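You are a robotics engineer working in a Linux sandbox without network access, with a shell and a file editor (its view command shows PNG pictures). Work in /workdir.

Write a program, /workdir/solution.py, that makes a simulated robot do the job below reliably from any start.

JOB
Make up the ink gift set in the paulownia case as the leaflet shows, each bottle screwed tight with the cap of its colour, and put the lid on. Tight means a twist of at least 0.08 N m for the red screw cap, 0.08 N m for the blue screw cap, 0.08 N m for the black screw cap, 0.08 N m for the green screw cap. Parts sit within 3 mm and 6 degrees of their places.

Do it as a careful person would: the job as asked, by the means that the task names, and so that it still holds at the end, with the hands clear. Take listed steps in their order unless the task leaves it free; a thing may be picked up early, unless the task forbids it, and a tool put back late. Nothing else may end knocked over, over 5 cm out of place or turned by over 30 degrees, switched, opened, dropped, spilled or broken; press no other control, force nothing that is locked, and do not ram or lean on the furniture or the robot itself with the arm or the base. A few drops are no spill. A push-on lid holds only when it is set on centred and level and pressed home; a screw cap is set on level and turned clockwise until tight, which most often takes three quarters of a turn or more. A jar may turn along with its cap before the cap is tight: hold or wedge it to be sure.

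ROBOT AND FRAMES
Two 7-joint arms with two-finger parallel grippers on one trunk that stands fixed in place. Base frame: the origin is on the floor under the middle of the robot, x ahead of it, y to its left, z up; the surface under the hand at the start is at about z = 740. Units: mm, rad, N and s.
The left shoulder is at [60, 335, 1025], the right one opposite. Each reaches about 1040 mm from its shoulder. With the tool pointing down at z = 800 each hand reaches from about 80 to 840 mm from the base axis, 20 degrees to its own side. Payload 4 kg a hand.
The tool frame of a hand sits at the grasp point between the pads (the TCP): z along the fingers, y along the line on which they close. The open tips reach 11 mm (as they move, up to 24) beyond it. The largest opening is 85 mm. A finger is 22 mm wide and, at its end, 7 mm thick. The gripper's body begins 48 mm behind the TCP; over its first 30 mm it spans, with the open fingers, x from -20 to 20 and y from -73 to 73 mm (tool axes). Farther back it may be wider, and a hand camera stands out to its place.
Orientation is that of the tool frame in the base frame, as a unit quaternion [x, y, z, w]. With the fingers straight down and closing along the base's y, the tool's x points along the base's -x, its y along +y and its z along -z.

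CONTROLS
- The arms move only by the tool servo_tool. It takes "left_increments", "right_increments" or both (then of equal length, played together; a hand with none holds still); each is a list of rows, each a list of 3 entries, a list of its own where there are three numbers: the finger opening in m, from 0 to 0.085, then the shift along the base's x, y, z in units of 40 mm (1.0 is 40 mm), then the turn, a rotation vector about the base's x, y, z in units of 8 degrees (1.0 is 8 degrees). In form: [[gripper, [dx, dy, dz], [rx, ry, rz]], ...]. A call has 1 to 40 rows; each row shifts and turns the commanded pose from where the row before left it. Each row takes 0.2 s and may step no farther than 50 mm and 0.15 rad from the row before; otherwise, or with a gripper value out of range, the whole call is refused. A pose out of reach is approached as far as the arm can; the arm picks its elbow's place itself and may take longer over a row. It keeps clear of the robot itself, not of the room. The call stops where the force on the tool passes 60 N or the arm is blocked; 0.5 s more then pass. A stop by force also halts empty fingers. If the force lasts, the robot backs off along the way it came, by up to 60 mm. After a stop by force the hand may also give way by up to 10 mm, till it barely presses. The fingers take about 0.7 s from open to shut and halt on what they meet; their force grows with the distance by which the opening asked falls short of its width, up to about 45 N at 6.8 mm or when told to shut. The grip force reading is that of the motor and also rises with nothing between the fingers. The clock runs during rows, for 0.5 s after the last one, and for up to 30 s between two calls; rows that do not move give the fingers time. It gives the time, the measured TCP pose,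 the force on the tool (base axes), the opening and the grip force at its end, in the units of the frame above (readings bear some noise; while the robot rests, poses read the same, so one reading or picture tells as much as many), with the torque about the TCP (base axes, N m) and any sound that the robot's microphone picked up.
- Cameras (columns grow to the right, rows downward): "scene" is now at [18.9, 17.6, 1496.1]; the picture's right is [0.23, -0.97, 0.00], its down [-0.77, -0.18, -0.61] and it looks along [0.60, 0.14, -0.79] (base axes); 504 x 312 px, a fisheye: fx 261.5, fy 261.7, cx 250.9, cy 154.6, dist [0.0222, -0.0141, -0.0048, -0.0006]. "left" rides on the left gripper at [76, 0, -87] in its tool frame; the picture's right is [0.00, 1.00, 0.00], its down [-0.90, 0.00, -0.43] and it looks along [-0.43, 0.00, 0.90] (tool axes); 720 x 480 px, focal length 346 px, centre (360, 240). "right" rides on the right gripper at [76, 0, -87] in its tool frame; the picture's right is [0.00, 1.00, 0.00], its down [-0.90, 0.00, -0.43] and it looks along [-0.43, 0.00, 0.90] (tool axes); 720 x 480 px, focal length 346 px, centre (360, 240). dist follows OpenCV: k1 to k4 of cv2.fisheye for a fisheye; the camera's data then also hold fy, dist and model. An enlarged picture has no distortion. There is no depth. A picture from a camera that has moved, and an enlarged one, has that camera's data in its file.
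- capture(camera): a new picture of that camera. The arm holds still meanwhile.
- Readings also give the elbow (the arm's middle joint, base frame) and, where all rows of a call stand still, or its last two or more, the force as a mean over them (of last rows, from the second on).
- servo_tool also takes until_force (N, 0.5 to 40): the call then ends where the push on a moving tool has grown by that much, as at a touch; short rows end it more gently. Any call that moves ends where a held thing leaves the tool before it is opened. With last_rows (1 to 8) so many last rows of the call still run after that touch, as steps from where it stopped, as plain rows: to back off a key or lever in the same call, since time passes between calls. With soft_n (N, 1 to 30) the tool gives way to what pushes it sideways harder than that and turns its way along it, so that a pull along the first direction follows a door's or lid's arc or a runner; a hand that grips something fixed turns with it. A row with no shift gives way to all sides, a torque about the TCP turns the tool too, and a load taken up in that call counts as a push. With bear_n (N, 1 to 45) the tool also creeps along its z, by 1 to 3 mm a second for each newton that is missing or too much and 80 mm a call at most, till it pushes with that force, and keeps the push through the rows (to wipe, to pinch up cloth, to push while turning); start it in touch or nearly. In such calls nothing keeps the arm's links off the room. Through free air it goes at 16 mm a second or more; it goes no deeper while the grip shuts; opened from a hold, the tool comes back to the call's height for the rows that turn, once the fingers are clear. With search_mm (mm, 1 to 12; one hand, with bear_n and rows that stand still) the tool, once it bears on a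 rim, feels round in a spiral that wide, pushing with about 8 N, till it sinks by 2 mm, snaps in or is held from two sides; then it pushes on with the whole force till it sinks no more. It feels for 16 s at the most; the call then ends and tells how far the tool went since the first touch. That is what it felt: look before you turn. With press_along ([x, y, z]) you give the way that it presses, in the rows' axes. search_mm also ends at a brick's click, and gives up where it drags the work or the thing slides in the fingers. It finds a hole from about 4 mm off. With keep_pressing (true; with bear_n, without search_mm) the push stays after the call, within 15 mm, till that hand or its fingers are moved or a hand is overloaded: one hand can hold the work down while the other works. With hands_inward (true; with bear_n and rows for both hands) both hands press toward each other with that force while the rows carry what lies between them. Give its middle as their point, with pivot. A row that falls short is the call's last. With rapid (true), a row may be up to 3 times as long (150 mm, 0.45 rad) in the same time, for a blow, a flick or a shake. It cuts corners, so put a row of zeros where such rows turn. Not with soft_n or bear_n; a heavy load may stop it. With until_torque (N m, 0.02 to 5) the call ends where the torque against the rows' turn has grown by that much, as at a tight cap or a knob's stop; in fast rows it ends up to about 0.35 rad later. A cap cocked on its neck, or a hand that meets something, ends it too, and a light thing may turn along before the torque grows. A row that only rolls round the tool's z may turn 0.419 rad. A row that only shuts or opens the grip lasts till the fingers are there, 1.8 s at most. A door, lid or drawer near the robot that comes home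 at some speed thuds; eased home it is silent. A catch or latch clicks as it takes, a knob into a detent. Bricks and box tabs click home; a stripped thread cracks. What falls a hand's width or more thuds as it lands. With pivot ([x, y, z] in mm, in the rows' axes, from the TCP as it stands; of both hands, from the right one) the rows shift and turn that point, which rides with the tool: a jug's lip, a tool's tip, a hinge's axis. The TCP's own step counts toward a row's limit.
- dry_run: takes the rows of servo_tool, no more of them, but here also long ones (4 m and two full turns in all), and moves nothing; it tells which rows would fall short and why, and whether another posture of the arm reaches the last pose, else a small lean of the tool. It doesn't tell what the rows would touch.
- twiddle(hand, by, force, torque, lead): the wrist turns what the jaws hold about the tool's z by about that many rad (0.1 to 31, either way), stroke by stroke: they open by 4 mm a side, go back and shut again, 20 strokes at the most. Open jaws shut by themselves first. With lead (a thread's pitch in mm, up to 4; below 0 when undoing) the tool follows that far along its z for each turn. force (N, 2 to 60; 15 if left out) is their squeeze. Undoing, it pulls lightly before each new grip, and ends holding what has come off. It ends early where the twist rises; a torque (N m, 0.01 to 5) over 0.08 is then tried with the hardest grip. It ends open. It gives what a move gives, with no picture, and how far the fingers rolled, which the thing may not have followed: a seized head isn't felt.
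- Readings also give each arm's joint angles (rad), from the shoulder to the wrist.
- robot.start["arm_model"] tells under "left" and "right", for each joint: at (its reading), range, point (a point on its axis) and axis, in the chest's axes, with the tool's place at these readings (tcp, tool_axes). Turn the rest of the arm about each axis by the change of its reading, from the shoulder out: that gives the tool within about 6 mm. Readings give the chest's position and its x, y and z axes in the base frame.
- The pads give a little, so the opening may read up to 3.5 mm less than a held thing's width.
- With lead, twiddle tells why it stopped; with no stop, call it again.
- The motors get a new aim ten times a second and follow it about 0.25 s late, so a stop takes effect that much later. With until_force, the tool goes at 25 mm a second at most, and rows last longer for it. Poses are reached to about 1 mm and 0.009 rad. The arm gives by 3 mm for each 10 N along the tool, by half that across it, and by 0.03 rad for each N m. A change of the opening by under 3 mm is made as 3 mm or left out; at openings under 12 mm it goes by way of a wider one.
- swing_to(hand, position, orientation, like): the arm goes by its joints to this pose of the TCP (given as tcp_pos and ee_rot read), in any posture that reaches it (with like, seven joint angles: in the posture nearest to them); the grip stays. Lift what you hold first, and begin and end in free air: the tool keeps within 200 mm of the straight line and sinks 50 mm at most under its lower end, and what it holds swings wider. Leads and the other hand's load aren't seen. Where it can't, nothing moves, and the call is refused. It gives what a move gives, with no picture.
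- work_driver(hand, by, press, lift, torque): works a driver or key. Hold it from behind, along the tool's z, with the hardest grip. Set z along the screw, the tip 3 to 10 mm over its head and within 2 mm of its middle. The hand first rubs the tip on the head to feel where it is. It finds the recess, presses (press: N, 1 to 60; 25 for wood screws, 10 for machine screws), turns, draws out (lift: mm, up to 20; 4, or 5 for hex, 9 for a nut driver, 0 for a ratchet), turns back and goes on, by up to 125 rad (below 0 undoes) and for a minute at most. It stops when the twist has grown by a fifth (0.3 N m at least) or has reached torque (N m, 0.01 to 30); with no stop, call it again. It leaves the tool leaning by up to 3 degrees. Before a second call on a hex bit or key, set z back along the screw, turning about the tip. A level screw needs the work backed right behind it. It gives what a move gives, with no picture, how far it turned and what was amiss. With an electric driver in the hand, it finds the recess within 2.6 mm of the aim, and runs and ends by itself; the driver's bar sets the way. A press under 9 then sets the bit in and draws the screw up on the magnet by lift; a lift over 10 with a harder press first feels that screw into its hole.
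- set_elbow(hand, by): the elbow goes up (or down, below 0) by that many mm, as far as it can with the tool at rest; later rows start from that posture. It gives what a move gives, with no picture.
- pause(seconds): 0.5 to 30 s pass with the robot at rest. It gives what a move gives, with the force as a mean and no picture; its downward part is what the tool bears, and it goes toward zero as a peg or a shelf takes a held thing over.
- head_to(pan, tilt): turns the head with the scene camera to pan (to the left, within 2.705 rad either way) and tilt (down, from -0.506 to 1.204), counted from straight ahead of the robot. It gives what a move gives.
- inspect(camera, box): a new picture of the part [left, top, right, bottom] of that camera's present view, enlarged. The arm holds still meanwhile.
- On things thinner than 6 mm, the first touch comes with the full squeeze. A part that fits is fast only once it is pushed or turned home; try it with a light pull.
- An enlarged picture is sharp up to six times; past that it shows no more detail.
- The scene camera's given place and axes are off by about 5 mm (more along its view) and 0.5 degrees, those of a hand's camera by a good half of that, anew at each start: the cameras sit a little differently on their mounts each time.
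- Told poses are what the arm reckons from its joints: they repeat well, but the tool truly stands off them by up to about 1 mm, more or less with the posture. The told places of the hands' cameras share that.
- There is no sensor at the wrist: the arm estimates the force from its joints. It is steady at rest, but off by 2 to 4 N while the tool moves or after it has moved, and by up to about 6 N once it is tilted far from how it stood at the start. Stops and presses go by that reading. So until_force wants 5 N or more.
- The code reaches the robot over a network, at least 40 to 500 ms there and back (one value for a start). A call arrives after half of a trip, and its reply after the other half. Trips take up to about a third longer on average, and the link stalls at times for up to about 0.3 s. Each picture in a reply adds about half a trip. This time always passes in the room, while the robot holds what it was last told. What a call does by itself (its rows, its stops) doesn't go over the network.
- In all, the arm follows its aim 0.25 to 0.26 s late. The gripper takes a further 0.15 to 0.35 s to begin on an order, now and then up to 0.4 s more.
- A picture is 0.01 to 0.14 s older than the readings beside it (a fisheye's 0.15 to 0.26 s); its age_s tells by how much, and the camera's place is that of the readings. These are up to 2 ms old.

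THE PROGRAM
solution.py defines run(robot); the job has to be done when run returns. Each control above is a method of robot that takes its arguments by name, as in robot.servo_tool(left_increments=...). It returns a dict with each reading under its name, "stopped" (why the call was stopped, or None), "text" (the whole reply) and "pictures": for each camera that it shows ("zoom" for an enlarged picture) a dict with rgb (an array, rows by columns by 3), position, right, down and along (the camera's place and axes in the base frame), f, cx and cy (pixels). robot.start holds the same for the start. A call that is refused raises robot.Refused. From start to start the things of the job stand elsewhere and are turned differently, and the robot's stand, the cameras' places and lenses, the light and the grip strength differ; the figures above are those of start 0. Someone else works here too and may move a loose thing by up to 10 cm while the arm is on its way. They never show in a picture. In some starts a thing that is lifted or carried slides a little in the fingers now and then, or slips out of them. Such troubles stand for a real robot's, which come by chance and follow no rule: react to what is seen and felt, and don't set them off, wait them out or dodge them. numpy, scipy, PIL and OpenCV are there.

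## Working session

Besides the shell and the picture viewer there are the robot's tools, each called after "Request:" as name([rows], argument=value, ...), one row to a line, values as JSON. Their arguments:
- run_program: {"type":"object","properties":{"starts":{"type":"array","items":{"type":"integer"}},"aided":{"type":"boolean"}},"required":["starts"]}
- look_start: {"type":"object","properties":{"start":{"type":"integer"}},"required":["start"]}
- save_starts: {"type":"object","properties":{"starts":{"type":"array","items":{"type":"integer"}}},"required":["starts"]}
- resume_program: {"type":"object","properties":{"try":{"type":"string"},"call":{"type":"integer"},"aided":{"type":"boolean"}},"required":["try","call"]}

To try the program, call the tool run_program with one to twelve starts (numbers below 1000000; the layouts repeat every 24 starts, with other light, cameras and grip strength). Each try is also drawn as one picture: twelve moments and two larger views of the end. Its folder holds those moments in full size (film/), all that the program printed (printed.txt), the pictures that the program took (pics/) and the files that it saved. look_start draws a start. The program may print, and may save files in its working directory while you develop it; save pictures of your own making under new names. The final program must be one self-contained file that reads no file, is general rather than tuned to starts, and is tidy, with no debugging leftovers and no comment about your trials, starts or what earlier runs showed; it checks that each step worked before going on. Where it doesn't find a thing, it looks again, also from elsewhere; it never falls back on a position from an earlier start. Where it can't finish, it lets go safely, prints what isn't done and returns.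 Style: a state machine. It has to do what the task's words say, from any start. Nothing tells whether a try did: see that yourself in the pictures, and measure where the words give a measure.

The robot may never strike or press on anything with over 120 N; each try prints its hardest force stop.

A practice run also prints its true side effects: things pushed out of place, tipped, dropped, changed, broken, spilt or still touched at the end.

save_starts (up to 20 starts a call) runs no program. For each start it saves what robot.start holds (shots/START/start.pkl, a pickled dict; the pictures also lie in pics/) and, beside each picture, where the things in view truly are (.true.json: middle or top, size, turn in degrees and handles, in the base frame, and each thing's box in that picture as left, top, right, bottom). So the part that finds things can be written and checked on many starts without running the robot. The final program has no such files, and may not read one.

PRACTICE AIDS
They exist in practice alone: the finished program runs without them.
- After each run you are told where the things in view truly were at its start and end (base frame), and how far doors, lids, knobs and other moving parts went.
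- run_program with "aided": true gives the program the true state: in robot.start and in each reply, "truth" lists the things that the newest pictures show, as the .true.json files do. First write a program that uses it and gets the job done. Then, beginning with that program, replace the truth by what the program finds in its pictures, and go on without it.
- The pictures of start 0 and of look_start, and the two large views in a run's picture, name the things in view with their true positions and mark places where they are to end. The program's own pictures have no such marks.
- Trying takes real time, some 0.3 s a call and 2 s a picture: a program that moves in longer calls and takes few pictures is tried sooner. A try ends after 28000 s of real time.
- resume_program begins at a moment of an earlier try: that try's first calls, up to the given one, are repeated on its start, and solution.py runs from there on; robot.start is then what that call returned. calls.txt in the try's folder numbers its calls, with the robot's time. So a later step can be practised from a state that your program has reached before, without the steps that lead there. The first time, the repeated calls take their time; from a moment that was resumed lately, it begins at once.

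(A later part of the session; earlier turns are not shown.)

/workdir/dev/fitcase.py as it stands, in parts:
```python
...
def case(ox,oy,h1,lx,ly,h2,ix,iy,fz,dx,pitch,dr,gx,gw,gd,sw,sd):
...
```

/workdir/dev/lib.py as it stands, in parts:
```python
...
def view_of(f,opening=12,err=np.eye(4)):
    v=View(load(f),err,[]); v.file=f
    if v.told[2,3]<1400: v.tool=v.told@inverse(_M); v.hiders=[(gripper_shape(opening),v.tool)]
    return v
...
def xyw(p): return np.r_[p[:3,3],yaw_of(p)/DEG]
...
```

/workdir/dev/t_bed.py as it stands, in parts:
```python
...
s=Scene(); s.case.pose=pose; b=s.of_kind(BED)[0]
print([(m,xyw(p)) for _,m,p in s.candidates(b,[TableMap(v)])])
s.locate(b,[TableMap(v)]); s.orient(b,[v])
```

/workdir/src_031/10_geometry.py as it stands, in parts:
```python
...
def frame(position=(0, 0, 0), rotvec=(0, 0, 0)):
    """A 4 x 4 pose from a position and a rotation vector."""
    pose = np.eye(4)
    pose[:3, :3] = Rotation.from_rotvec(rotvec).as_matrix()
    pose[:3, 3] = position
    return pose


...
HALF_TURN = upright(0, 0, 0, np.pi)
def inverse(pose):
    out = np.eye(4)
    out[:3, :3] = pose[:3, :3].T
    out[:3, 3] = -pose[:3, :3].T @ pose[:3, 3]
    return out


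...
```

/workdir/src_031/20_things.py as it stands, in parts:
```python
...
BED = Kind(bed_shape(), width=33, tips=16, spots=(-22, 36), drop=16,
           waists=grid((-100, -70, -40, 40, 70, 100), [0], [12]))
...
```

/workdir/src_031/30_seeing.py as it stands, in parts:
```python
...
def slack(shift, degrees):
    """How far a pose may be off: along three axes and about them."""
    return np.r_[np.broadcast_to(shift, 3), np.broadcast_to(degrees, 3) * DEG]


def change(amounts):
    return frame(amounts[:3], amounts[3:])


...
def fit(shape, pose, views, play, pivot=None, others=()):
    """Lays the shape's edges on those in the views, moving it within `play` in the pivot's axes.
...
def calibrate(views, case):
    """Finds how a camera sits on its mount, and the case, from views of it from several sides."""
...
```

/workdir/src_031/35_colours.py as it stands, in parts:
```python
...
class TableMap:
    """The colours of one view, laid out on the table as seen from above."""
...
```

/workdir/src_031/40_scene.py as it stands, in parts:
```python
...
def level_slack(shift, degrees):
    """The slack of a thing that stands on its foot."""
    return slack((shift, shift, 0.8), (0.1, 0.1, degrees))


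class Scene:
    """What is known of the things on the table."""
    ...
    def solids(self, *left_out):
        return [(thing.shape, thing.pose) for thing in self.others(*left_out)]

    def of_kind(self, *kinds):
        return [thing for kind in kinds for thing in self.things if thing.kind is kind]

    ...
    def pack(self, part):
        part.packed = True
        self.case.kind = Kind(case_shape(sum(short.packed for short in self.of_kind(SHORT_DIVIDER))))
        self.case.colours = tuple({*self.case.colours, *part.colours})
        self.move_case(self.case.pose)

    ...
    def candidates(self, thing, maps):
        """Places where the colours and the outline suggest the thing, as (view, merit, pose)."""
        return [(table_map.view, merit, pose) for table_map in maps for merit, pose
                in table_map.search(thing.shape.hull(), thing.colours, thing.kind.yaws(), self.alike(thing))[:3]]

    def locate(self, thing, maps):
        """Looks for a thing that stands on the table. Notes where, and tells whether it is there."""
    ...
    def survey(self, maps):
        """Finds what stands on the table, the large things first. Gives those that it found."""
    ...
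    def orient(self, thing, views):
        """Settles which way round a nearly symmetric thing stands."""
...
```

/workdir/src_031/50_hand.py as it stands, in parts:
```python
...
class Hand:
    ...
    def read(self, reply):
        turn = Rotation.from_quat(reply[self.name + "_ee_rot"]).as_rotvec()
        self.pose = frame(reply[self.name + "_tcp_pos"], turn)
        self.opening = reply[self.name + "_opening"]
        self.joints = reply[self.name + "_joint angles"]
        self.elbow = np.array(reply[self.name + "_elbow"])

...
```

```bash
cd /workdir; cat src/00_head.py src/20_things.py src/30_seeing.py
```

```text
"""Makes up the ink gift set in its paulownia case.

The parts go in as the leaflet lists them: the long divider, the four short ones, the pen bed, the pen,
the bottles with their labels to the front, their caps, the cup and the lid. Each part is found by its
colour, measured by its edges, measured again in the fingers against the case, felt into its place
and checked there. What slips or is moved is looked for and taken anew. `Job` is the state machine.

Lengths are in mm, angles in rad; poses are 4 x 4 matrices, in the base frame unless said otherwise.
"""

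# ---------------------------------------------------------------- the things (mm)
# Each has its origin in the middle of its foot and its length along x.

TABLE = 740.0
FLOOR, LEDGE, RIM = 5.0, 28.0, 36.0
CELL_Y, LONG_GROOVE_Y, BED_Y = -20.0, 4.5, 24.5
CELLS = (-98.0, -49.0, 0.0, 49.0, 98.0)
GROOVES = (-73.5, -24.5, 24.5, 73.5)
PEN_AXIS = 4.0
PALE, WALNUT = ("pale wood", "shaded pale wood", "white"), ("walnut", "shaded walnut")


def both(half, middle=0.0):
    return (middle - half, middle + half)


def case_shape(dividers=0):
    """The case with so many short dividers in it; they show best where it stands lengthwise."""
    shape = Shape().box(both(130), both(52), (0, FLOOR)).rectangle(both(130), both(52), 0, (20, 8))
    shape.rectangle(both(130), both(52), LEDGE, (30, 14)).posts(both(130), both(52), (0, LEDGE), 4)
    shape.rectangle(both(125), both(47), RIM, (30, 14)).rectangle(both(120), both(42), RIM, (30, 14))
    for sign in (-1, 1):
        for length, width, height in ((125, 47, RIM), (130, 52, LEDGE)):
            shape.box(both(length), (sign * 42, sign * width), (0, height))
            shape.box((sign * 120, sign * length), both(width), (0, height))
    shape.posts(both(120), both(2.8, LONG_GROOVE_Y), (12, RIM), 4)
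    for groove, cell in zip(GROOVES, CELLS):
        shape.posts(both(2.8, groove), [-42], (12, RIM), 3).ring(8.9, FLOOR, 16, cell, -16)
    for groove in GROOVES[:dividers]:
        xs, ys = both(2.5, groove), both(22, CELL_Y)
        shape.box(xs, ys, (FLOOR, FLOOR + 30)).rectangle(xs, ys, FLOOR + 30, (0, 8))
    return shape


def case_ends():
    """The edges that tell where the case stands lengthwise."""
    return Shape().box(both(130), both(52), (0, LEDGE), (0, 7, 10)).box(both(125), both(47), (0, RIM))


def divider_shape(half, count, grooves=()):
    shape = Shape().box(both(half), both(2.5), (0, 30)).posts(both(half), both(2.5), (2, 30), 12)
    shape.rectangle(both(half), both(2.5), 30, (count, 6)).rectangle(both(half), both(2.5), 2, (0, 6))
    shape.rectangle(both(half - 2), both(2.5), 0, (count, 0))
    for groove in grooves:
        shape.posts(both(2.8, groove), [-2.5], (0, 30), 4)
    return shape


def bed_shape():
    shape = Shape().box(both(119), both(16.5), (0, 12))
    shape.rectangle(both(119), both(16.5), 0, (20, 4)).posts(both(119), both(16.5), (0, 24), 4)
    shape.rectangle((-8, 22), both(16.5), 12, (6, 0)).posts((-8, 22), both(16.5), (12, 24), 2)
    for sign, gap in ((-1, -8), (1, 22)):
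        shape.rectangle((gap, sign * 119), both(16.5), 24, (16, 8))
        shape.rectangle((gap, sign * 82), both(6.5), 24, (10, 3))
        shape.box((gap, sign * 119), both(16.5), (0, 24))
    return shape


def rest_shape():
    shape = Shape().box(both(60), both(16), (0, 5)).rectangle(both(48), both(16), 5, (20, 0))
    for along, across in itertools.product((-1, 1), repeat=2):
        xs, ys = (along * 48, along * 60), (across * 5.7, across * 16)
        shape.box(xs, ys, (0, 18)).rectangle(xs, ys, 18, (3, 3))
    return shape.posts(both(60), both(16), (0, 18), 3)


def bottle_shape():
    body, shoulder = both(21.3), both(17.7)
    shape = Shape().box(body, body, (1.3, 31.8), (10, 10, 4)).box(shoulder, shoulder, (0, 35.2))
    return shape.rectangle(shoulder, shoulder, 35.2, (10, 10)).ring(8.4, 50, 36).cylinder(10, (35, 49.9))


def cup_shape():
    shape = Shape().ring(20.9, 47.8, 36).ring(18.5, 47.8, 36).ring(21, 36, 24).ring(21, 40.3, 24)
    return shape.ring(19.5, 1.8, 24).cylinder(21, (8, 47.5), 8).cylinder(18, (0, 8))


def leaflet_shape():
    """Its leaning face, as steps."""
    shape = Shape()
    for height in range(0, 280, 20):
        shape.line((-215, height / 2, height), (215, height / 2, height), 30)
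        shape.box(both(220), both(9, height / 2), (max(height - 20, 0), height + 5))
    return shape


def lid_shape():
    shape = Shape().box(both(130), both(52), (0, 38), (30, 14, 5))
    return shape.box(both(45), both(8), (38, 52), (16, 4, 3))


@dataclasses.dataclass(eq=False)
class Kind:
    """What a sort of thing looks like and how it is handled."""

    shape: Shape
    sides: int = 2            # yaws in a full turn at which its outline is the same; 0 if round
    width: float = 0.0        # between the pads
    tips: float = 0.0         # height of the finger tips over its foot in a grip
    spots: tuple = (0.0,)     # where along its length it may be gripped
    entry: float = 31.0       # height over its place at which it meets the case
    drop: float = 0.0         # height over its place at which the fingers have no more room
    marks: tuple = ()         # pieces of it that show well, as (shape, colours other than its own)
    waists: tuple = ((0, 0, 15),)  # where it is gripped when it has fallen over or is hemmed in

    def depth(self):
        return self.shape.hull()[:, 2].max() - self.tips

    def yaws(self):
        return np.arange(0, 360 / self.sides, 3 * self.sides) * DEG if self.sides else np.zeros(1)


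CASE, CASE_ENDS = Kind(case_shape()), case_ends()
LEAFLET, LEAFLET_FOOT = Kind(leaflet_shape()), Kind(Shape().box(both(210), (0, 30), (0, 40)))
RACK = Kind(Shape().box(both(131.5), both(46), (0, 17), (30, 12, 3)))
REST = Kind(rest_shape())
LONG_DIVIDER = Kind(divider_shape(122, 44, GROOVES), width=5, tips=14,
                    waists=grid((-108, -80, -49, 49, 80, 108), [0], [15]))
SHORT_DIVIDER = Kind(divider_shape(24, 28), width=5, tips=14)
BED = Kind(bed_shape(), width=33, tips=16, spots=(-22, 36), drop=16,
           waists=grid((-100, -70, -40, 40, 70, 100), [0], [12]))
PEN = Kind(Shape().box(both(79), both(4), (0, 8)), width=7, tips=-4, spots=(7,), entry=17, drop=9,
           marks=((Shape().box(both(77), both(1), both(1, PEN_AXIS)), None),),
           waists=grid((-35, -15, 7, 25), [0], [PEN_AXIS]))
BOTTLE = Kind(bottle_shape(), sides=4, width=20, tips=36.5,
              marks=((bottle_shape(), None), (Shape().cylinder(8, (42, 50)), None)))
CAP = Kind(Shape().ring(12.1, 15.8, 48).ring(12.4, 0, 32).ring(10, 0, 48).cylinder(12.4, (0, 15.5), 4),
           sides=0, width=25, tips=3, entry=12, drop=6, waists=((0, 0, -2),))
CUP = Kind(cup_shape(), sides=0, width=42, tips=34)
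LID = Kind(lid_shape(), width=16, tips=40, entry=8,
           marks=((lid_shape(), None), (Shape().box(both(45), both(8), (38, 52)), WALNUT)))
DIVIDERS = (LONG_DIVIDER, SHORT_DIVIDER)
UPSIDE_DOWN = frame((0, 0, 30), (0, np.pi, 0))  # leaves a divider the same but for its chamfered foot


@dataclasses.dataclass(eq=False)
class Thing:
    name: str
    kind: Kind
    colours: tuple
    place: np.ndarray = None  # where it belongs, in the frame of the case
    pose: np.ndarray = None   # where it was last seen
    packed: bool = False
    stand: "Thing" = None     # what it is found by, as long as it lies on that

    @property
    def shape(self):
        return self.kind.shape

    @property
    def position(self):
        return self.pose[:3, 3]


def parts_in_order():
    """The parts in the order of the leaflet."""
    inks = [("red", "wine"), ("blue",), ("black",), ("green",)]
    return [
        Thing("long divider", LONG_DIVIDER, WALNUT, upright(0, LONG_GROOVE_Y, FLOOR)),
        *(Thing(f"short divider {number}", SHORT_DIVIDER, WALNUT, upright(x, CELL_Y, FLOOR, 90 * DEG))
          for number, x in enumerate(GROOVES, 1)),
        Thing("pen bed", BED, ("wine", "red"), upright(0, BED_Y, FLOOR)),
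        Thing("pen", PEN, (), upright(0, BED_Y, FLOOR + 18)),
        *(Thing(f"{ink[0]} bottle", BOTTLE, ink, upright(x, CELL_Y, FLOOR)) for ink, x in zip(inks, CELLS)),
        *(Thing(f"{ink[0]} cap", CAP, ink, upright(x, CELL_Y, FLOOR + 38.5)) for ink, x in zip(inks, CELLS)),
        Thing("cup", CUP, ("white",), upright(CELLS[-1], CELL_Y, FLOOR)),
        Thing("lid", LID, PALE, upright(0, 0, LEDGE)),
    ]


def finger_reach(opening):
    """How far the finger tips stand beyond the TCP."""
    return float(np.interp(opening, (0, 12, 25, 43, 60, 85), (23.8, 24.1, 23.6, 21.8, 18.7, 11.0)))


def gripper_shape(opening):
    """The gripper in the tool frame."""
    shape, half, tip = Shape(), opening / 2, finger_reach(opening)
    for sign in (-1, 1):
        shape.box(both(11), (sign * half, sign * (half + 7)), (tip - 7, tip))
        shape.box(both(11), (sign * half, sign * (half + 13.5)), (tip - 40, tip - 6))
        shape.box(both(11), (sign * half, sign * (half + 24)), (tip - 40, tip - 29))
        shape.box(both(15), (sign * half / 2, sign * (half + 33)), (tip - 55, tip - 40))
        shape.box(both(14), (0, sign * (half / 2 + 50)), (tip - 95, tip - 55))
        shape.box(both(19), (0, sign * (half / 2 + 30)), (tip - 72, tip - 45))
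    return shape.box(both(20), both(42), (-90, -48))


def hand_shape(opening):
    """The gripper with its camera and the wrist."""
    return gripper_shape(opening).box((45, 105), both(50), (-135, -80)).cylinder(46, (-350, -75))


# ---------------------------------------------------------------- seeing edges

DIRECTIONS = 8
TRIALS = 60000


def slack(shift, degrees):
    """How far a pose may be off: along three axes and about them."""
    return np.r_[np.broadcast_to(shift, 3), np.broadcast_to(degrees, 3) * DEG]


def change(amounts):
    return frame(amounts[:3], amounts[3:])


class View:
    """A picture, the place of its camera, and what may stand in its way as (shape, pose)."""

    def __init__(self, picture, camera_error, hiders):
        axes = np.c_[picture["right"], picture["down"], picture["along"]]
        self.told = frame(picture["position"], rotvec_of(axes))
        self.pose = self.told @ camera_error
        self.focal, self.centre = picture["f"], np.array([picture["cx"], picture["cy"]]) - 0.5
        self.image = cv2.GaussianBlur(np.asarray(picture["rgb"], np.float32), (0, 0), 0.7)
        self.hiders = list(hiders)

    @property
    def eye(self):
        return self.pose[:3, 3]

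    def project(self, points, camera=None):
        ahead = carry(inverse(self.pose if camera is None else camera), points)
        return self.centre + self.focal * ahead[..., :2] / np.maximum(ahead[..., 2:], 1.0)

    def sample(self, pixels):
        return cv2.remap(self.image, pixels.astype(np.float32), None, cv2.INTER_CUBIC,
                         borderMode=cv2.BORDER_REPLICATE)

    def shows(self, points, others=(), margin=1.0):
        """Which points lie in the picture with nothing known in front of them."""
        pixels = self.project(points)
        shown = ((pixels > 4) & (pixels < np.array(self.image.shape[1::-1]) - 5)).all(1)
        for shape, pose in [*self.hiders, *others]:
            back = inverse(pose)
            shown[shown] = ~shape.hides(carry(back, points[shown]), carry(back, self.eye), margin)
        return shown

    def outline(self, shape, pose, others):
        """The shape's edge points in view, their pixels, and the directions across the edges."""
        points, tangents = shape.edges(carry(inverse(pose), self.eye))
        shown = self.shows(carry(pose, points), others)
        points, tangents = points[shown], tangents[shown]
        pixels = self.project(carry(pose, points))
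        along = unit(self.project(carry(pose, points + 0.1 * tangents)) - pixels)
        return points, pixels, along[:, ::-1] * (1, -1)

    def edge_maps(self):
        """For each direction, how clearly an edge runs across it at each pixel, from 0 to 1."""
        light = cv2.GaussianBlur(self.image.mean(2), (0, 0), 3) + 25
        slopes = [cv2.Sobel(self.image, cv2.CV_32F, *order, scale=1 / 8) for order in ((1, 0), (0, 1))]
        xx, xy, yy = (np.einsum("ijk,ijk->ij", a, b) / light ** 2
                      for a, b in itertools.combinations_with_replacement(slopes, 2))
        maps = []
        for angle in np.arange(DIRECTIONS) * 2 * np.pi / DIRECTIONS:
            across = (xx - yy) * float(np.cos(angle)) + 2 * xy * float(np.sin(angle))
            strength = np.sqrt(np.maximum(cv2.GaussianBlur(across, (0, 0), 1.0), 0))
            maps.append(strength / (strength + 0.08))
        return np.pad(np.stack(maps)[:, 1:-1, 1:-1], ((0, 0), (1, 1), (1, 1)))

    def edginess(self, pixels, normals):
        direction = np.rint(np.arctan2(normals[..., 1], normals[..., 0]) / np.pi * DIRECTIONS).astype(int)
        spots = np.clip(np.rint(pixels), 0, np.array(self.image.shape[1::-1]) - 1).astype(np.int32)
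        return self.edge_maps[direction % DIRECTIONS, spots[..., 1], spots[..., 0]]


class Match:
    """The edges found in one view within `reach` pixels of those of a shape."""

    def __init__(self, view, shape, pose, reach, others=()):
        self.view = view
        self.grain = max(1.0, 0.55 * view.focal / norm(pose[:3, 3] - view.eye))
        self.points, self.pixels, self.normals = view.outline(shape, pose, others)
        self.found = np.zeros(len(self.points), bool)
        if not len(self.points):
            return
        steps = spread(reach + 1, 0.5)
        lines = self.pixels[:, None] + steps[:, None] * self.normals[:, None]
        along = self.normals[:, None, ::-1] * (1, -1)
        profile = np.mean([view.sample(lines + side * along) for side in range(-2, 3)], 0)
        slope = norm(profile[:, 2:] - profile[:, :-2]) / (profile.mean((1, 2))[:, None] + 25)
        before, middle, after = slope[:, :-2], slope[:, 1:-1], slope[:, 2:]
        peak = (middle >= before) & (middle > after) & (middle > 0.035)
        merit = peak * np.sqrt(middle) * np.exp(-(steps[2:-2] / reach) ** 2)
        offset = steps[2:-2] + 0.25 * (after - before) / np.maximum(2 * middle - before - after, 1e-6)
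        self.found = peak.any(1)
        offset = np.take_along_axis(offset, merit.argmax(1)[:, None], 1)
        self.pixels = self.pixels + self.found[:, None] * offset * self.normals

    def errors(self, pose, camera=None):
        """How far the edges are off, in pixels or, where those are finer, in half millimetres."""
        off = self.view.project(carry(pose, self.points), camera) - self.pixels
        return (off * self.normals).sum(1)[self.found] / self.grain


def settle(errors, guess):
    """Least squares that discounts outliers. Each unknown is expected within -1 and 1."""
    same = np.eye(len(guess))
    for _ in range(3):
        error = errors(guess)
        slope = np.stack([errors(guess + step) - error for step in 1e-3 * same]) / 1e-3
        weighed = slope / (1 + (error / 0.6) ** 2)
        guess = guess - np.linalg.solve(weighed @ slope.T + 4 * same, weighed @ error + 4 * guess)
    return guess


def borne_out(matches, pose):
    """The share of the edges in view that the pictures show at this pose."""
    agreement = sum(np.exp(-match.errors(pose) ** 4).sum() for match in matches)
    return agreement / max(sum(len(match.points) for match in matches), 12)


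def rough_fits(shape, placed, views, others):
    """Tries poses all over the slack; yields the best few that differ, as shares of the slack."""
    outlines = [view.outline(shape, placed(np.zeros(6)), others) for view in views]
    drifts = [np.stack([view.project(carry(placed(step), points))
                        - view.project(carry(placed(-step), points)) for step in np.eye(6) / 2])
              for view, (points, _, _) in zip(views, outlines)]
    drift = np.concatenate(drifts, 1).reshape(6, -1)
    squares, ways = np.linalg.eigh(2 * drift @ drift.T / max(drift.shape[1], 1))
    sweeps, spans = np.sqrt(np.abs(squares)), np.abs(ways).sum(0)
    step = 1.5
    while np.prod(2 * (sweeps * spans // step) + 1) > TRIALS:
        step *= 1.05
    spots = grid(*[np.arange(-count, count + 1) for count in sweeps * spans // step]) * step
    trials = spots / np.maximum(sweeps, 1e-9) @ ways.T
    spots, trials = (values[np.abs(trials).max(1) < 1.05] for values in (spots, trials))
    merit = sum(view.edginess(pixels[::2] + np.tensordot(trials, drift[:, ::2], 1), normals[::2]).sum(1)
                for view, (_, pixels, normals), drift in zip(views, outlines, drifts))
    merit = (merit + 1e-6) * (1 - 0.03 * norm(trials) ** 2)
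    worthwhile = 0.8 * merit.max()
    for _ in range(5):
        best = merit.argmax()
        if merit[best] > worthwhile:
            yield trials[best]
        merit[norm(spots - spots[best]) < max(4, 1.8 * step)] = 0


def fit(shape, pose, views, play, pivot=None, others=()):
    """Lays the shape's edges on those in the views, moving it within `play` in the pivot's axes.

    Gives the pose and the share of its edges in view that the pictures bear out.
    """
    pivot = pose if pivot is None else pivot
    offset = inverse(pivot) @ pose

    def placed(shares):
        return pivot @ change(shares * play) @ offset

    def errors(shares):
        moved = placed(shares)
        return np.concatenate([match.errors(moved) for match in matches])

    results = []
    for shares in (np.zeros(6), *rough_fits(shape, placed, views, others)):
        for reach in (4, 3, 2, 2):
            matches = [Match(view, shape, placed(shares), reach, others) for view in views]
            shares = settle(errors, shares)
        results.append((placed(shares), borne_out(matches, placed(shares))))
    return max(results, key=lambda result: result[1])


def weight_of(shape, pose, share, views, others):
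    """How many more of the edges in view speak for a fitted pose than against it."""
    return (2 * share - 1) * sum(len(view.outline(shape, pose, others)[0]) for view in views)


def register(view, shape, pose, others):
    """Corrects the place of a view's camera by a thing whose pose is known."""
    seen, _ = fit(shape, pose, [view], slack((3, 3, 1.5), 0.15), others=others)
    trace("note", "register", inverse(pose) @ seen, float(_))
    view.pose = pose @ inverse(seen) @ view.pose


def calibrate(views, case):
    """Finds how a camera sits on its mount, and the case, from views of it from several sides."""
    shape, mount, stand = CASE.shape, slack(7, 0.7), slack((30, 30, 0.1), (0.01, 0.01, 4))
    fits = [fit(shape, case, [view], slack((20, 20, 8), (0.5, 0.5, 2))) for view in views]
    matches = [Match(view, shape, pose, 2) for view, (pose, _) in zip(views, fits)]

    def errors(shares):
        error, moved = change(shares[:6] * mount), case @ change(shares[6:] * stand)
        return np.concatenate([match.errors(moved, match.view.told @ error) for match in matches])

    best = np.zeros(12)
    for leniency in (10, 3, 1):
        best = settle(lambda shares: errors(shares) / leniency, best)
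    share = (np.abs(errors(best)) < 1).sum() / max(sum(len(match.points) for match in matches), 100)
    return change(best[:6] * mount), case @ change(best[6:] * stand), share
```

```bash
cd /workdir; grep -n "" runs/031_start65/calls.txt | sed -n 285,345p | cut -c1-170; python3 - <<'E'
import cv2,numpy as np,glob
fs=[f'runs/031_start65/pics/{n}' for n in ('294_right.png','302_right.png','313_right.png')]
fs+=sorted(glob.glob('runs/031_start65/pics/31[4-9]_*.png'))[:1]
print(fs)
ims=[cv2.resize(cv2.imread(f),(720,480)) for f in fs]
cv2.imwrite('view/a.jpg',np.vstack([np.hstack(ims[:2]),np.hstack(ims[2:4])]))
E
```

```text
285:285 523.7 s inspect
286:286 529.3 s servo_tool
287:287 530.7 s servo_tool
288:288 531.0 s capture
289:289 532.4 s head_to
290:290 532.6 s inspect
291:291 534.9 s servo_tool
292:292 536.9 s servo_tool
293:293 537.2 s capture
294:294 538.6 s head_to
295:295 538.9 s inspect
296:296 544.2 s servo_tool
297:297 545.8 s servo_tool
298:298 546.1 s capture
299:299 547.5 s head_to
300:300 547.8 s inspect
301:301 550.1 s servo_tool
302:302 552.1 s servo_tool
303:303 552.4 s capture
304:304 553.8 s head_to
305:305 554.1 s inspect
306:306 559.6 s servo_tool
307:307 561.2 s servo_tool
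308:308 561.5 s capture
309:309 562.9 s head_to
310:310 563.1 s inspect
311:311 565.4 s servo_tool
312:312 567.3 s servo_tool
313:313 567.6 s capture
314:314 569.0 s head_to
315:315 569.3 s inspect
316:316 574.8 s servo_tool
317:317 576.2 s servo_tool
318:318 576.5 s capture
319:319 577.9 s head_to
320:320 578.2 s inspect
321:321 580.5 s servo_tool
322:322 582.4 s servo_tool
323:323 582.7 s capture
324:324 584.1 s head_to
325:325 584.4 s inspect
326:326 589.8 s servo_tool
327:327 591.3 s servo_tool
328:328 591.6 s capture
329:329 593.0 s head_to
330:330 593.3 s inspect
331:331 595.5 s servo_tool
332:332 597.5 s servo_tool
333:333 597.8 s capture
334:334 599.2 s head_to
335:335 599.5 s inspect
336:336 604.9 s servo_tool
337:337 606.6 s servo_tool
338:338 606.9 s capture
339:339 608.4 s head_to
340:340 608.6 s inspect
341:341 610.9 s servo_tool
342:342 612.8 s servo_tool
343:343 614.2 s servo_tool
344:344 614.5 s capture
345:345 615.9 s head_to
['runs/031_start65/pics/294_right.png', 'runs/031_start65/pics/302_right.png', 'runs/031_start65/pics/313_right.png', 'runs/031_start65/pics/315_zoom.png']
```

View /workdir/view/a.jpg

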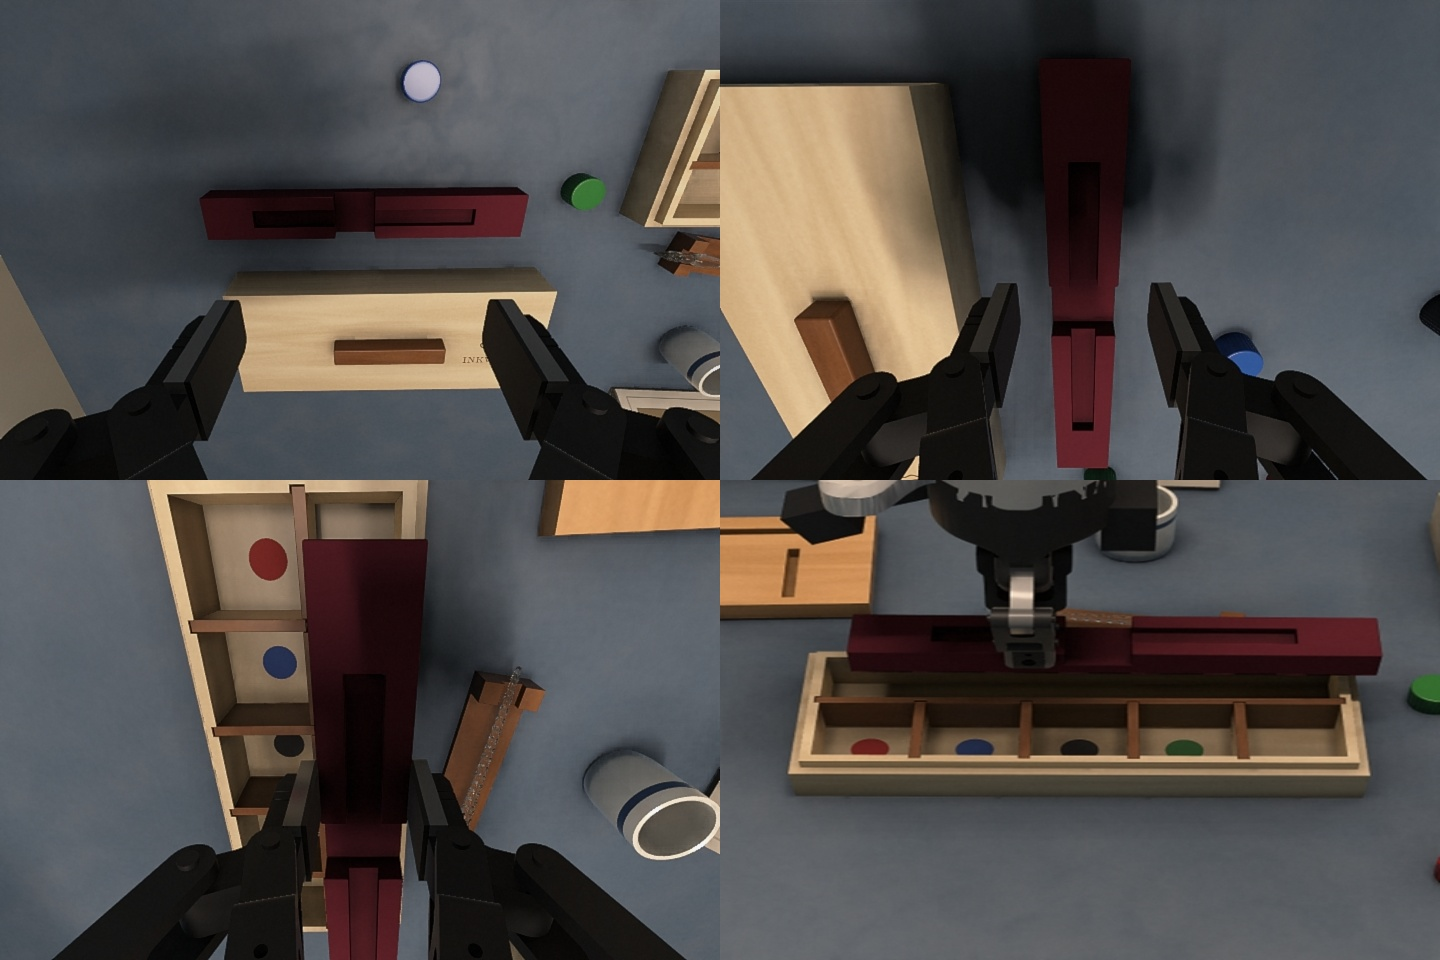

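```bash
cd /workdir; export OMP_NUM_THREADS=1 OPENBLAS_NUM_THREADS=1; grep -n "class Head" -A45 src/50_hand.py; grep -n "def look" -A10 src/50_hand.py | head -30; ls runs/031_start65/pics/*.png | sed 's/.*\///' | sort -n | head -22 | tr '\n' ' '; cat runs/031_start65/printed.txt
```

```text
238:class Head:
239-    """The head with the scene camera."""
240-
241-    EYE = np.array([20.0, 0.0, 1495.0])
242-    FOCAL, CENTRE = 261.0, np.array([252, 156])
243-
244-    def __init__(self, robot, hands):
245-        self.robot, self.hands = robot, hands
246-        self.camera_error = np.eye(4)
247-
248-    def look(self, point, span):
249-        """An enlarged picture that is about `span` wide at the point."""
250-        away = point - self.EYE
251-        self.robot.head_to(pan=float(np.arctan2(away[1], away[0])),
252-                           tilt=float(min(np.arctan2(-away[2], norm(away[:2])), 1.2)))
253-        half = int(np.clip(self.FOCAL * np.arctan(span / 2 / norm(away)), 42, 150))
254-        box = np.r_[self.CENTRE - half, self.CENTRE + half].tolist()
255-        picture = self.robot.inspect(camera="scene", box=box)["pictures"]["zoom"]
256-        return View(picture, self.camera_error, [solid for hand in self.hands for solid in hand.solids()])
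257-
258-
183:    def look(self):
184-        hiders = [(gripper_shape(self.opening), self.pose), *self.other.solids()[:0 if self.other.parked else 1]]
185-        return View(self.robot.capture(camera=self.name)["pictures"][self.name], self.camera_error, hiders)
186-
187-    def close_on(self, width):
188-        """Shuts the fingers. Tells whether they hold a thing of that width."""
189-        self.width, self.grip = width, max(0.0, width - 7)
190-        self.play([self.aim])
191-        self.loaded = -3.5 < self.opening - width < 2.5
192-        return self.loaded
193-
--
248:    def look(self, point, span):
249-        """An enlarged picture that is about `span` wide at the point."""
250-        away = point - self.EYE
251-        self.robot.head_to(pan=float(np.arctan2(away[1], away[0])),
252-                           tilt=float(min(np.arctan2(-away[2], norm(away[:2])), 1.2)))
253-        half = int(np.clip(self.FOCAL * np.arctan(span / 2 / norm(away)), 42, 150))
254-        box = np.r_[self.CENTRE - half, self.CENTRE + half].tolist()
255-        picture = self.robot.inspect(camera="scene", box=box)["pictures"]["zoom"]
256-        return View(picture, self.camera_error, [solid for hand in self.hands for solid in hand.solids()])
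257-
258-
000_left.png 000_right.png 000_scene.png 007_zoom.png 012_right.png 016_right.png 021_right.png 026_right.png 038_left.png 042_left.png 047_left.png 052_left.png 061_zoom.png 063_zoom.png 066_zoom.png 068_zoom.png 073_left.png 076_left.png 085_left.png 087_zoom.png 090_left.png 092_zoom.png The gift set is made up.
```

```bash
cd /workdir; export OMP_NUM_THREADS=1 OPENBLAS_NUM_THREADS=1; cat > dev/t_bed2.py <<'E'
exec(open('/workdir/dev/lib.py').read())
run='031_start65'; P=lambda n:f'runs/{run}/pics/{n}.png'
s=Scene()
v=view_of(P('007_zoom')); s.locate(s.case,[TableMap(v)]); s.orient(s.case,[v]); print(xyw(s.case.pose))
er,s.case.pose,sh=calibrate([view_of(P(n),85) for n in ('012_right','016_right','021_right','026_right')],s.case.pose)
el,s.case.pose,sh=calibrate([view_of(P(n),85) for n in ('038_left','042_left','047_left','052_left')],s.case.pose)
v=view_of(P('061_zoom')); seen,sh=fit(s.case.shape,s.case.pose,[v],slack((22,22,8),(.5,.5,1.5)))
eh=inverse(v.told)@s.case.pose@inverse(seen)@v.pose
s.survey([TableMap(view_of(P(n),err=eh)) for n in ('063_zoom','066_zoom','068_zoom')])
for t in s.things: print(t.name, None if t.pose is None else xyw(t.pose))
for p in s.parts[:5]: s.pack(p)
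def trace(tag,*a):
    if tag=='locate': print([(round(f[1],2),round(f[2],2),xyw(f[3])) for f in a[1]])
    if tag=='orient': print([(xyw(p),w) for p,w in a[1]])
b=s.of_kind(BED)[0]; v=view_of(P('294_right'),85,er)
print(s.locate(b,[TableMap(v)])); s.orient(b,[v]); print(xyw(b.pose))
E
python3 dev/t_bed2.py; ls runs/031_start65; ls runs/031_start65/pics/*.png | sed 's/.*\///' | sort -n | awk -F_ '$1>280 && $1<420' | tr '\n' ' '
```

```text
[551.11  -5.88 739.32 -89.12]
case [552.43  -0.38 739.32 -90.25]
divider rack [711.11 235.54 739.92 -89.78]
pen rest [649.75 -23.46 739.99  78.45]
leaflet [845. 125. 740. -96.]
long divider [741.11 235.65 747.93 -89.78]
short divider 1 [696.76 325.48 747.91   0.22]
short divider 2 [696.99 265.48 747.92   0.22]
short divider 3 [697.22 205.48 747.92   0.22]
short divider 4 [697.45 145.49 747.92   0.22]
pen bed [ 595.66 -340.76  739.95   89.  ]
pen None
red bottle [609.29 482.06 739.99  76.5 ]
blue bottle [408.83 310.57 740.03 103.3 ]
black bottle [543.23 360.15 739.97  43.21]
green bottle [546.   212.57 739.98  22.17]
red cap [ 440.39 -166.39  739.98    0.  ]
blue cap [ 503.29 -299.63  739.98    0.  ]
black cap [ 387.92 -328.66  739.99    0.  ]
green cap [ 584.79 -173.59  739.97    0.  ]
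cup [741.27 -34.09 739.95   0.  ]
lid [ 705.69 -323.36  739.86   89.33]
[(np.float32(0.78), np.float64(0.68), array([ 594.51, -339.28,  739.41,   89.62])), (np.float32(0.62), np.float64(0.48), array([ 594.07, -367.96,  739.99,   89.6 ]))]
True
[(array([ 594.63, -339.3 ,  739.1 ,   89.62]), np.float64(74.23983459785624)), (array([ 594.62, -339.19,  739.14,  -90.4 ]), np.float64(143.19290184277065))]
[ 594.62 -339.19  739.14  -90.4 ]
calls.txt
film
film.png
pics
printed.txt
solution.py
286_left.png 288_zoom.png 294_right.png 302_right.png 313_right.png 315_zoom.png 317_right.png 319_zoom.png 323_right.png 325_zoom.png 329_right.png 331_zoom.png 334_right.png 336_zoom.png 339_right.png 341_zoom.png 344_right.png 346_zoom.png 350_right.png 352_zoom.png 355_right.png 357_zoom.png 360_right.png 362_zoom.png 365_right.png 367_zoom.png 371_right.png 373_zoom.png 376_right.png 378_zoom.png 381_right.png 383_zoom.png 387_right.png 389_zoom.png 391_right.png 393_zoom.png 398_right.png 400_zoom.png 403_right.png 405_zoom.png 408_right.png 410_zoom.png 413_right.png 415_zoom.png 419_right.png 
```

```bash
cd /workdir; cat src/60_plan.py
```

```text
# ---------------------------------------------------------------- planning

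CARRY_HEIGHT = TABLE + 72
MEETING_HEIGHT = TABLE + 170
STAGING = (430.0, 0.0)
PINCH = 6.0
FINGER_ROOM = 16.0
FALLEN = 35 * DEG
LEANS = sorted(grid(spread(24, 3), spread(14, 1)) * DEG, key=lambda lean: norm(lean * (1, 4)))


@dataclasses.dataclass
class Grasp:
    hand: Hand
    tool: np.ndarray      # the tool as the fingers close
    hold: np.ndarray      # the thing in the tool frame once it is lifted
    width: float          # between the pads
    depth: float          # how far the thing reaches in between the fingers
    direct: bool = False  # whether the thing can go into the case without a new grip
    room: float = FINGER_ROOM  # by how much the fingers open wider than the thing


def clearance(shape, pose, things):
    """The gap between a shape and the nearest of the things."""
    if not things:
        return np.inf
    corners = carry(pose, shape.hull())
    edges = np.vstack([carry(thing.pose, np.vstack([thing.shape.points, thing.shape.hull()])) for thing in things])
    return min(shape.distance(carry(inverse(pose), edges)).min(),
               *(thing.shape.distance(carry(inverse(thing.pose), corners)).min() for thing in things))


def leaned_into_reach(hand, tool, about):
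    """The pose, leaned about a point toward the shoulder until the arm reaches it."""
    axis = np.cross(UP, hand.inward(about))
    for degrees in range(0, 42, 2):
        pose = turned(tool, axis * degrees * DEG, about)
        if hand.overreach(pose) <= 0:
            break
    return hand.pulled_in(pose)


def viewpoint(hand, point, yaw, height=175.0):
    """A tool pose from which the camera sees the point clear of the fingers."""
    tool = pointing_down((*point[:2], TABLE + height), yaw) @ frame((20, 0, 0))
    return leaned_into_reach(hand, tool, point)


def usual_grip(kind, spot, yaw, pitch=0.0, roll=0.0):
    """The tool in the frame of a thing as it takes it from above, and the thing in the tool once lifted."""
    pinch = pointing_down((spot, 0, kind.tips + PINCH + 11 * (abs(pitch) + abs(roll))), yaw)
    pitched = frame(rotvec=(0, pitch, 0)) @ frame((0, 0, PINCH - finger_reach(kind.width)))
    return pinch @ frame(rotvec=(roll, 0, 0)) @ pitched, inverse(pinch @ pitched)


def usual_places(kind):
    return itertools.product(kind.spots, np.arange(0, 360, 180 if kind.sides == 2 else 15) * DEG)


def reaches_place(hand, thing, hold, case):
    return hand.overreach(shifted(case @ thing.place, (thing.kind.entry + 8) * UP) @ inverse(hold)) <= 0


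def grasps_at(hand, thing, spot, yaw, case):
    """The grasp with the least lean that the hand reaches; for a long thing also one that reaches its place."""
    kind, grasps = thing.kind, []
    for pitch, roll in LEANS:
        tool, hold = usual_grip(kind, spot, yaw, pitch, roll)
        short_by = hand.overreach(shifted(thing.pose @ tool, 20 * UP))
        if short_by > 130 and not (pitch or roll):
            break
        if short_by > 0:
            continue
        reaches = reaches_place(hand, thing, hold, case)
        if reaches or not grasps:
            steady = kind.width < 15 or bool(grasps) or not (pitch or roll)
            grasps.append(Grasp(hand, thing.pose @ tool, hold, kind.width, kind.depth(), reaches and steady))
        if reaches or kind not in (LONG_DIVIDER, BED, PEN, LID):
            break
    return grasps


def grasps_across(hand, thing, waist):
    """Grasps from above at a waist of a thing that has fallen over."""
    hull, middle = thing.shape.hull(), carry(thing.pose, waist)
    height = middle[2] - carry(thing.pose, hull)[:, 2].min()
    yaws = np.arange(0, 360, 90 if thing.kind.sides else 10) * DEG
    axes = [*np.c_[np.cos(yaws), np.sin(yaws), 0 * yaws], *([UP, -UP] if thing.kind.sides == 2 else [])]
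    for axis, pitch in itertools.product(axes, spread(24, 6) * DEG):
        width, across = np.ptp(hull @ axis), thing.pose[:3, :3] @ axis
        if width > 60 or abs(across[2]) > np.sin(FALLEN):
            continue
        across[2] *= abs(across[2]) > 0.15
        turn = axes_from(across, -UP) @ frame(rotvec=(0, pitch, 0))
        bite = min(PINCH, height - 1 - np.abs(turn[2, :2]) @ (11, width / 2 + 15))
        tool = frame(middle) @ turn @ frame((0, 0, bite - finger_reach(width)))
        if bite > -2 and hand.overreach(shifted(tool, 20 * UP)) <= 0:
            hold = inverse(tool) @ thing.pose
            squaring = np.cross(hold[:3, :3] @ axis, (0, 1, 0))
            yield Grasp(hand, tool, turned(hold, squaring, carry(hold, waist)), width, bite + min(height, 30))


def plan_grasp(scene, hands, thing):
    """The grasp that keeps clear of the neighbours, leans least and needs no second grip."""
    kind, fallen = thing.kind, tilt_of(thing.pose) > FALLEN
    neighbours = scene.others(thing, thing.stand, scene.rack if kind in DIVIDERS and not fallen else None)
    usual = (grasp for hand in hands for spot, yaw in usual_places(kind) if not fallen
             for grasp in grasps_at(hand, thing, spot, yaw, scene.case.pose))
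    makeshift = (grasp for hand in hands for waist in kind.waists for grasp in grasps_across(hand, thing, waist))

    def gap(grasp, room=FINGER_ROOM):
        return clearance(hand_shape(grasp.width + room), grasp.tool, neighbours)

    def cost(grasp):
        roll, pitch, _ = lean_of(grasp.tool) @ grasp.tool[:3, :3] / DEG
        *_, elbow, _, bend, last_joint = grasp.hand.posture(grasp.tool)
        return (max(0.0, 12 - gap(grasp)) ** 2 / 8 + abs(grasp.hold[0, 3]) / 50
                + abs(pitch) / 4 + abs(roll) + (0 if grasp.direct else 30 if kind.width < 10 else 7)
                + grasp.hand.overreach(grasp.tool) / 100 + 50 * (elbow > 2.6 or bend > 2)
                + abs(last_joint - (0 if kind.sides == 2 else 2.4)) / 10 + (abs(last_joint) > 2.9))

    for grasps in (usual, makeshift):
        for grasp, room in itertools.product(sorted(grasps, key=cost), (FINGER_ROOM, FINGER_ROOM / 2)):
            if gap(grasp, room) > room / 4 - 2 and (not fallen or any(second_grips(kind, grasp.hold, grasp.width))):
                return dataclasses.replace(grasp, room=room)
    return None


def plan_nudge(scene, hands, thing):
    """A push with shut fingers that brings a hemmed-in thing out into the open, as (hand, tool, shift)."""
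    relief, fingers = Relief(scene.solids(thing)), gripper_shape(2).filling(8) * (1.15, 1, 1)
    middle = carry(thing.pose, thing.shape.middle())
    body = carry(thing.pose, thing.shape.filling(5)) - middle
    level = max(body[:, 2].min(), TABLE - middle[2]) + 2 + finger_reach(0)
    plans = []
    for yaw, aside in grid(yaw_of(thing.pose) + np.arange(0, 360, 5) * DEG, (0, -8, 8)):
        pushing = upright(*middle, yaw)
        ahead, across, _ = (body @ pushing[:3, :3]).T
        behind = ahead[np.abs(across - aside) < 14].min(initial=0) - 16
        tool = pushing @ pointing_down((behind, aside, level), np.pi / 2)
        shifts = np.arange(0, 170, 5)[:, None] * pushing[:3, 0]
        gaps = relief.gaps(np.vstack([carry(tool, fingers), middle + body / 3]) + shifts[:, None]).min(1)
        for hand, shift in itertools.product(hands, shifts[np.minimum.accumulate(gaps) > 0][6:]):
            if max(hand.overreach(shifted(tool, 50 * UP + end)) for end in (0, shift)) <= 0:
                merit = min(relief.room(middle + shift), 55) - norm(shift) / 10 - abs(aside) / 4
                plans.append((merit - norm(middle + shift - (*STAGING, TABLE)) / 20, hand, tool, shift))
    return max(plans, key=lambda plan: plan[0], default=[None] * 4)[1:]


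def second_grips(kind, held, width):
    """The usual grips for which a hand that holds the thing so leaves room, as (merit, hold)."""
    in_the_way, shape = hand_shape(width + 8).filling(8), hand_shape(kind.width + FINGER_ROOM)
    for (spot, yaw), shallower in itertools.product(usual_places(kind), (0, 4, 8)):
        hold = frame((0, 0, shallower)) @ usual_grip(kind, spot, yaw)[1]
        gap = shape.distance(carry(hold @ inverse(held), in_the_way)).min()
        if gap > 1.8:
            yield min(gap, 8) - 2 * shallower, hold


def plan_handover(scene, giver, thing, held):
    """Where one hand offers a thing that it holds anyhow, and how the other takes it in the usual grip."""
    kind, taker, giving = thing.kind, giver.other, inverse(held)
    meeting = np.r_[free_spot(scene, thing, np.eye(4))[:2, 3].clip((420, -60), (500, 60)), MEETING_HEIGHT]
    plans = []
    for merit, hold in second_grips(kind, held, giver.width):
        taking = inverse(hold)
        both_hands = giving[:3] + taking[:3]
        level = axes_from(giver.side * (taking - giving)[:3, 2], 0.05 * giving[:3, 0] - both_hands[:, 2])
        pose = frame(meeting) @ inverse(level)
        direct = kind in DIVIDERS and merit > 0 and reaches_place(taker, thing, hold, scene.case.pose)
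        plans.append((merit - abs(taker.posture(pose @ taking)[6]) / 10, pose @ giving,
                      Grasp(taker, pose @ taking, hold, kind.width, kind.depth(), direct)))
    return max(plans, key=lambda plan: plan[0], default=[None] * 3)[1:]


def free_spot(scene, thing, turn):
    """A pose on the bare table, within easy reach of both hands, to set a thing down turned so."""
    turn = frame(rotvec=rotvec_of(turn))
    level = TABLE - carry(turn, thing.shape.hull())[:, 2].min()
    poses = [shifted(turn, place) for place in grid(range(290, 480, 20), spread(200, 20), [level])]
    return max(poses, key=lambda pose: min(clearance(thing.shape, pose, scene.others(thing)), 50)
               - norm(pose[:2, 3] - STAGING) / 20)


def bent_routes(scene, hand, route, thing, hold):
    """Yields the route bent sideways, the best first: short, and over bare table in case a held thing falls."""
    *poses, goal = route
    share = np.linspace(0, 1, len(poses))
    bends = grid(*[spread(300, 100)] * 4).reshape(-1, 2, 2)
    shifts = 3 * np.c_[share * (1 - share) ** 2, share ** 2 * (1 - share)] @ bends
    paths = np.array(poses)[:, :2, 3] + shifts
    risks = 5.0 * ((paths[..., 0] < 300) | (np.abs(paths[..., 1]) > 540) | (norm(paths - hand.shoulder[:2]) > 710))
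    if hold is not None:
        length, width, _ = np.ptp(thing.shape.hull(), axis=0)
        spine = grid(spread(max(length - width, 0) / 2, 50), [0], [0])
        under = np.array([carry(pose @ hold, spine)[:, :2] for pose in poses]) + shifts[:, :, None]
        clutter = np.vstack([carry(other.pose, other.shape.filling(15)) for other in scene.others(thing)])
        gaps = cKDTree(clutter[:, :2]).query(under, distance_upper_bound=100)[0].min(2) - width / 2
        risks += np.clip(1 - gaps / 30, 0, 1)
    costs = (norm(np.diff(paths, axis=1)) * (1 + 2.5 * (risks[:, 1:] + risks[:, :-1]))).sum(1)
    costs += norm(bends).sum(1) / 20
    for nearer in (-600, 200, 400, 600):
        best = np.where(bends[:, :, 0].sum(1) <= -nearer, costs, np.inf).argmin()
        yield [hand.pulled_in(shifted(pose, (*shift, 0))) for pose, shift in zip(poses, shifts[best])] + [goal]
```

```bash
cd /workdir; export OMP_NUM_THREADS=1 OPENBLAS_NUM_THREADS=1; cat >> dev/t_bed2.py <<'E'
good=b.pose.copy()
print('candidates',[(round(float(m),2),(inverse(good)@p)[:2,3]) for _,m,p in s.candidates(b,[TableMap(v)])])
for name,p in (('right',good),('reversed',good@HALF_TURN),('reversed+14',good@frame((14,0,0))@HALF_TURN),('right+14',good@frame((14,0,0)))):
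    q,sh=fit(b.shape,p,[v],level_slack(1.5,1),others=s.solids(b)); print(name,round(sh,3),(inverse(good)@q)[:2,3])
rng=np.random.default_rng(0)
def trace(*a): pass
for k in range(12):
    v=view_of(P('294_right'),85,er@change(rng.normal(size=6)*slack(0.3,0.05)))
    s.locate(b,[TableMap(v)]); s.orient(b,[v]); print(k,xyw(inverse(good)@b.pose))
E
python3 dev/t_bed2.py | tail -18
```

```text
[ 594.62 -339.19  739.14  -90.4 ]
candidates [(0.78, array([0.8 , 0.39])), (0.62, array([35.8 ,  0.63]))]
right 0.867 [0.01 0.06]
reversed 0.693 [0.1  0.07]
reversed+14 0.692 [13.81 -0.04]
right+14 0.507 [14.28 -0.01]
0 [ 0.08 -0.01 -0.12 -0.02]
1 [-0.22  0.48  0.3  -0.  ]
2 [ 0.85 -0.04  0.27  0.01]
3 [ 0.03 -0.01  0.04 -0.02]
4 [-0.16  0.16  0.21 -0.01]
5 [ 0.24 -0.2  -0.02 -0.02]
6 [ 0.45 -0.31 -0.21 -0.09]
7 [-0.84  0.34  0.03 -0.1 ]
8 [-0.55  0.68  0.12 -0.03]
9 [ 0.69 -0.02 -0.06  0.03]
10 [  13.92   -0.56    0.77 -179.99]
11 [-0.49  0.93  0.13 -0.04]
```

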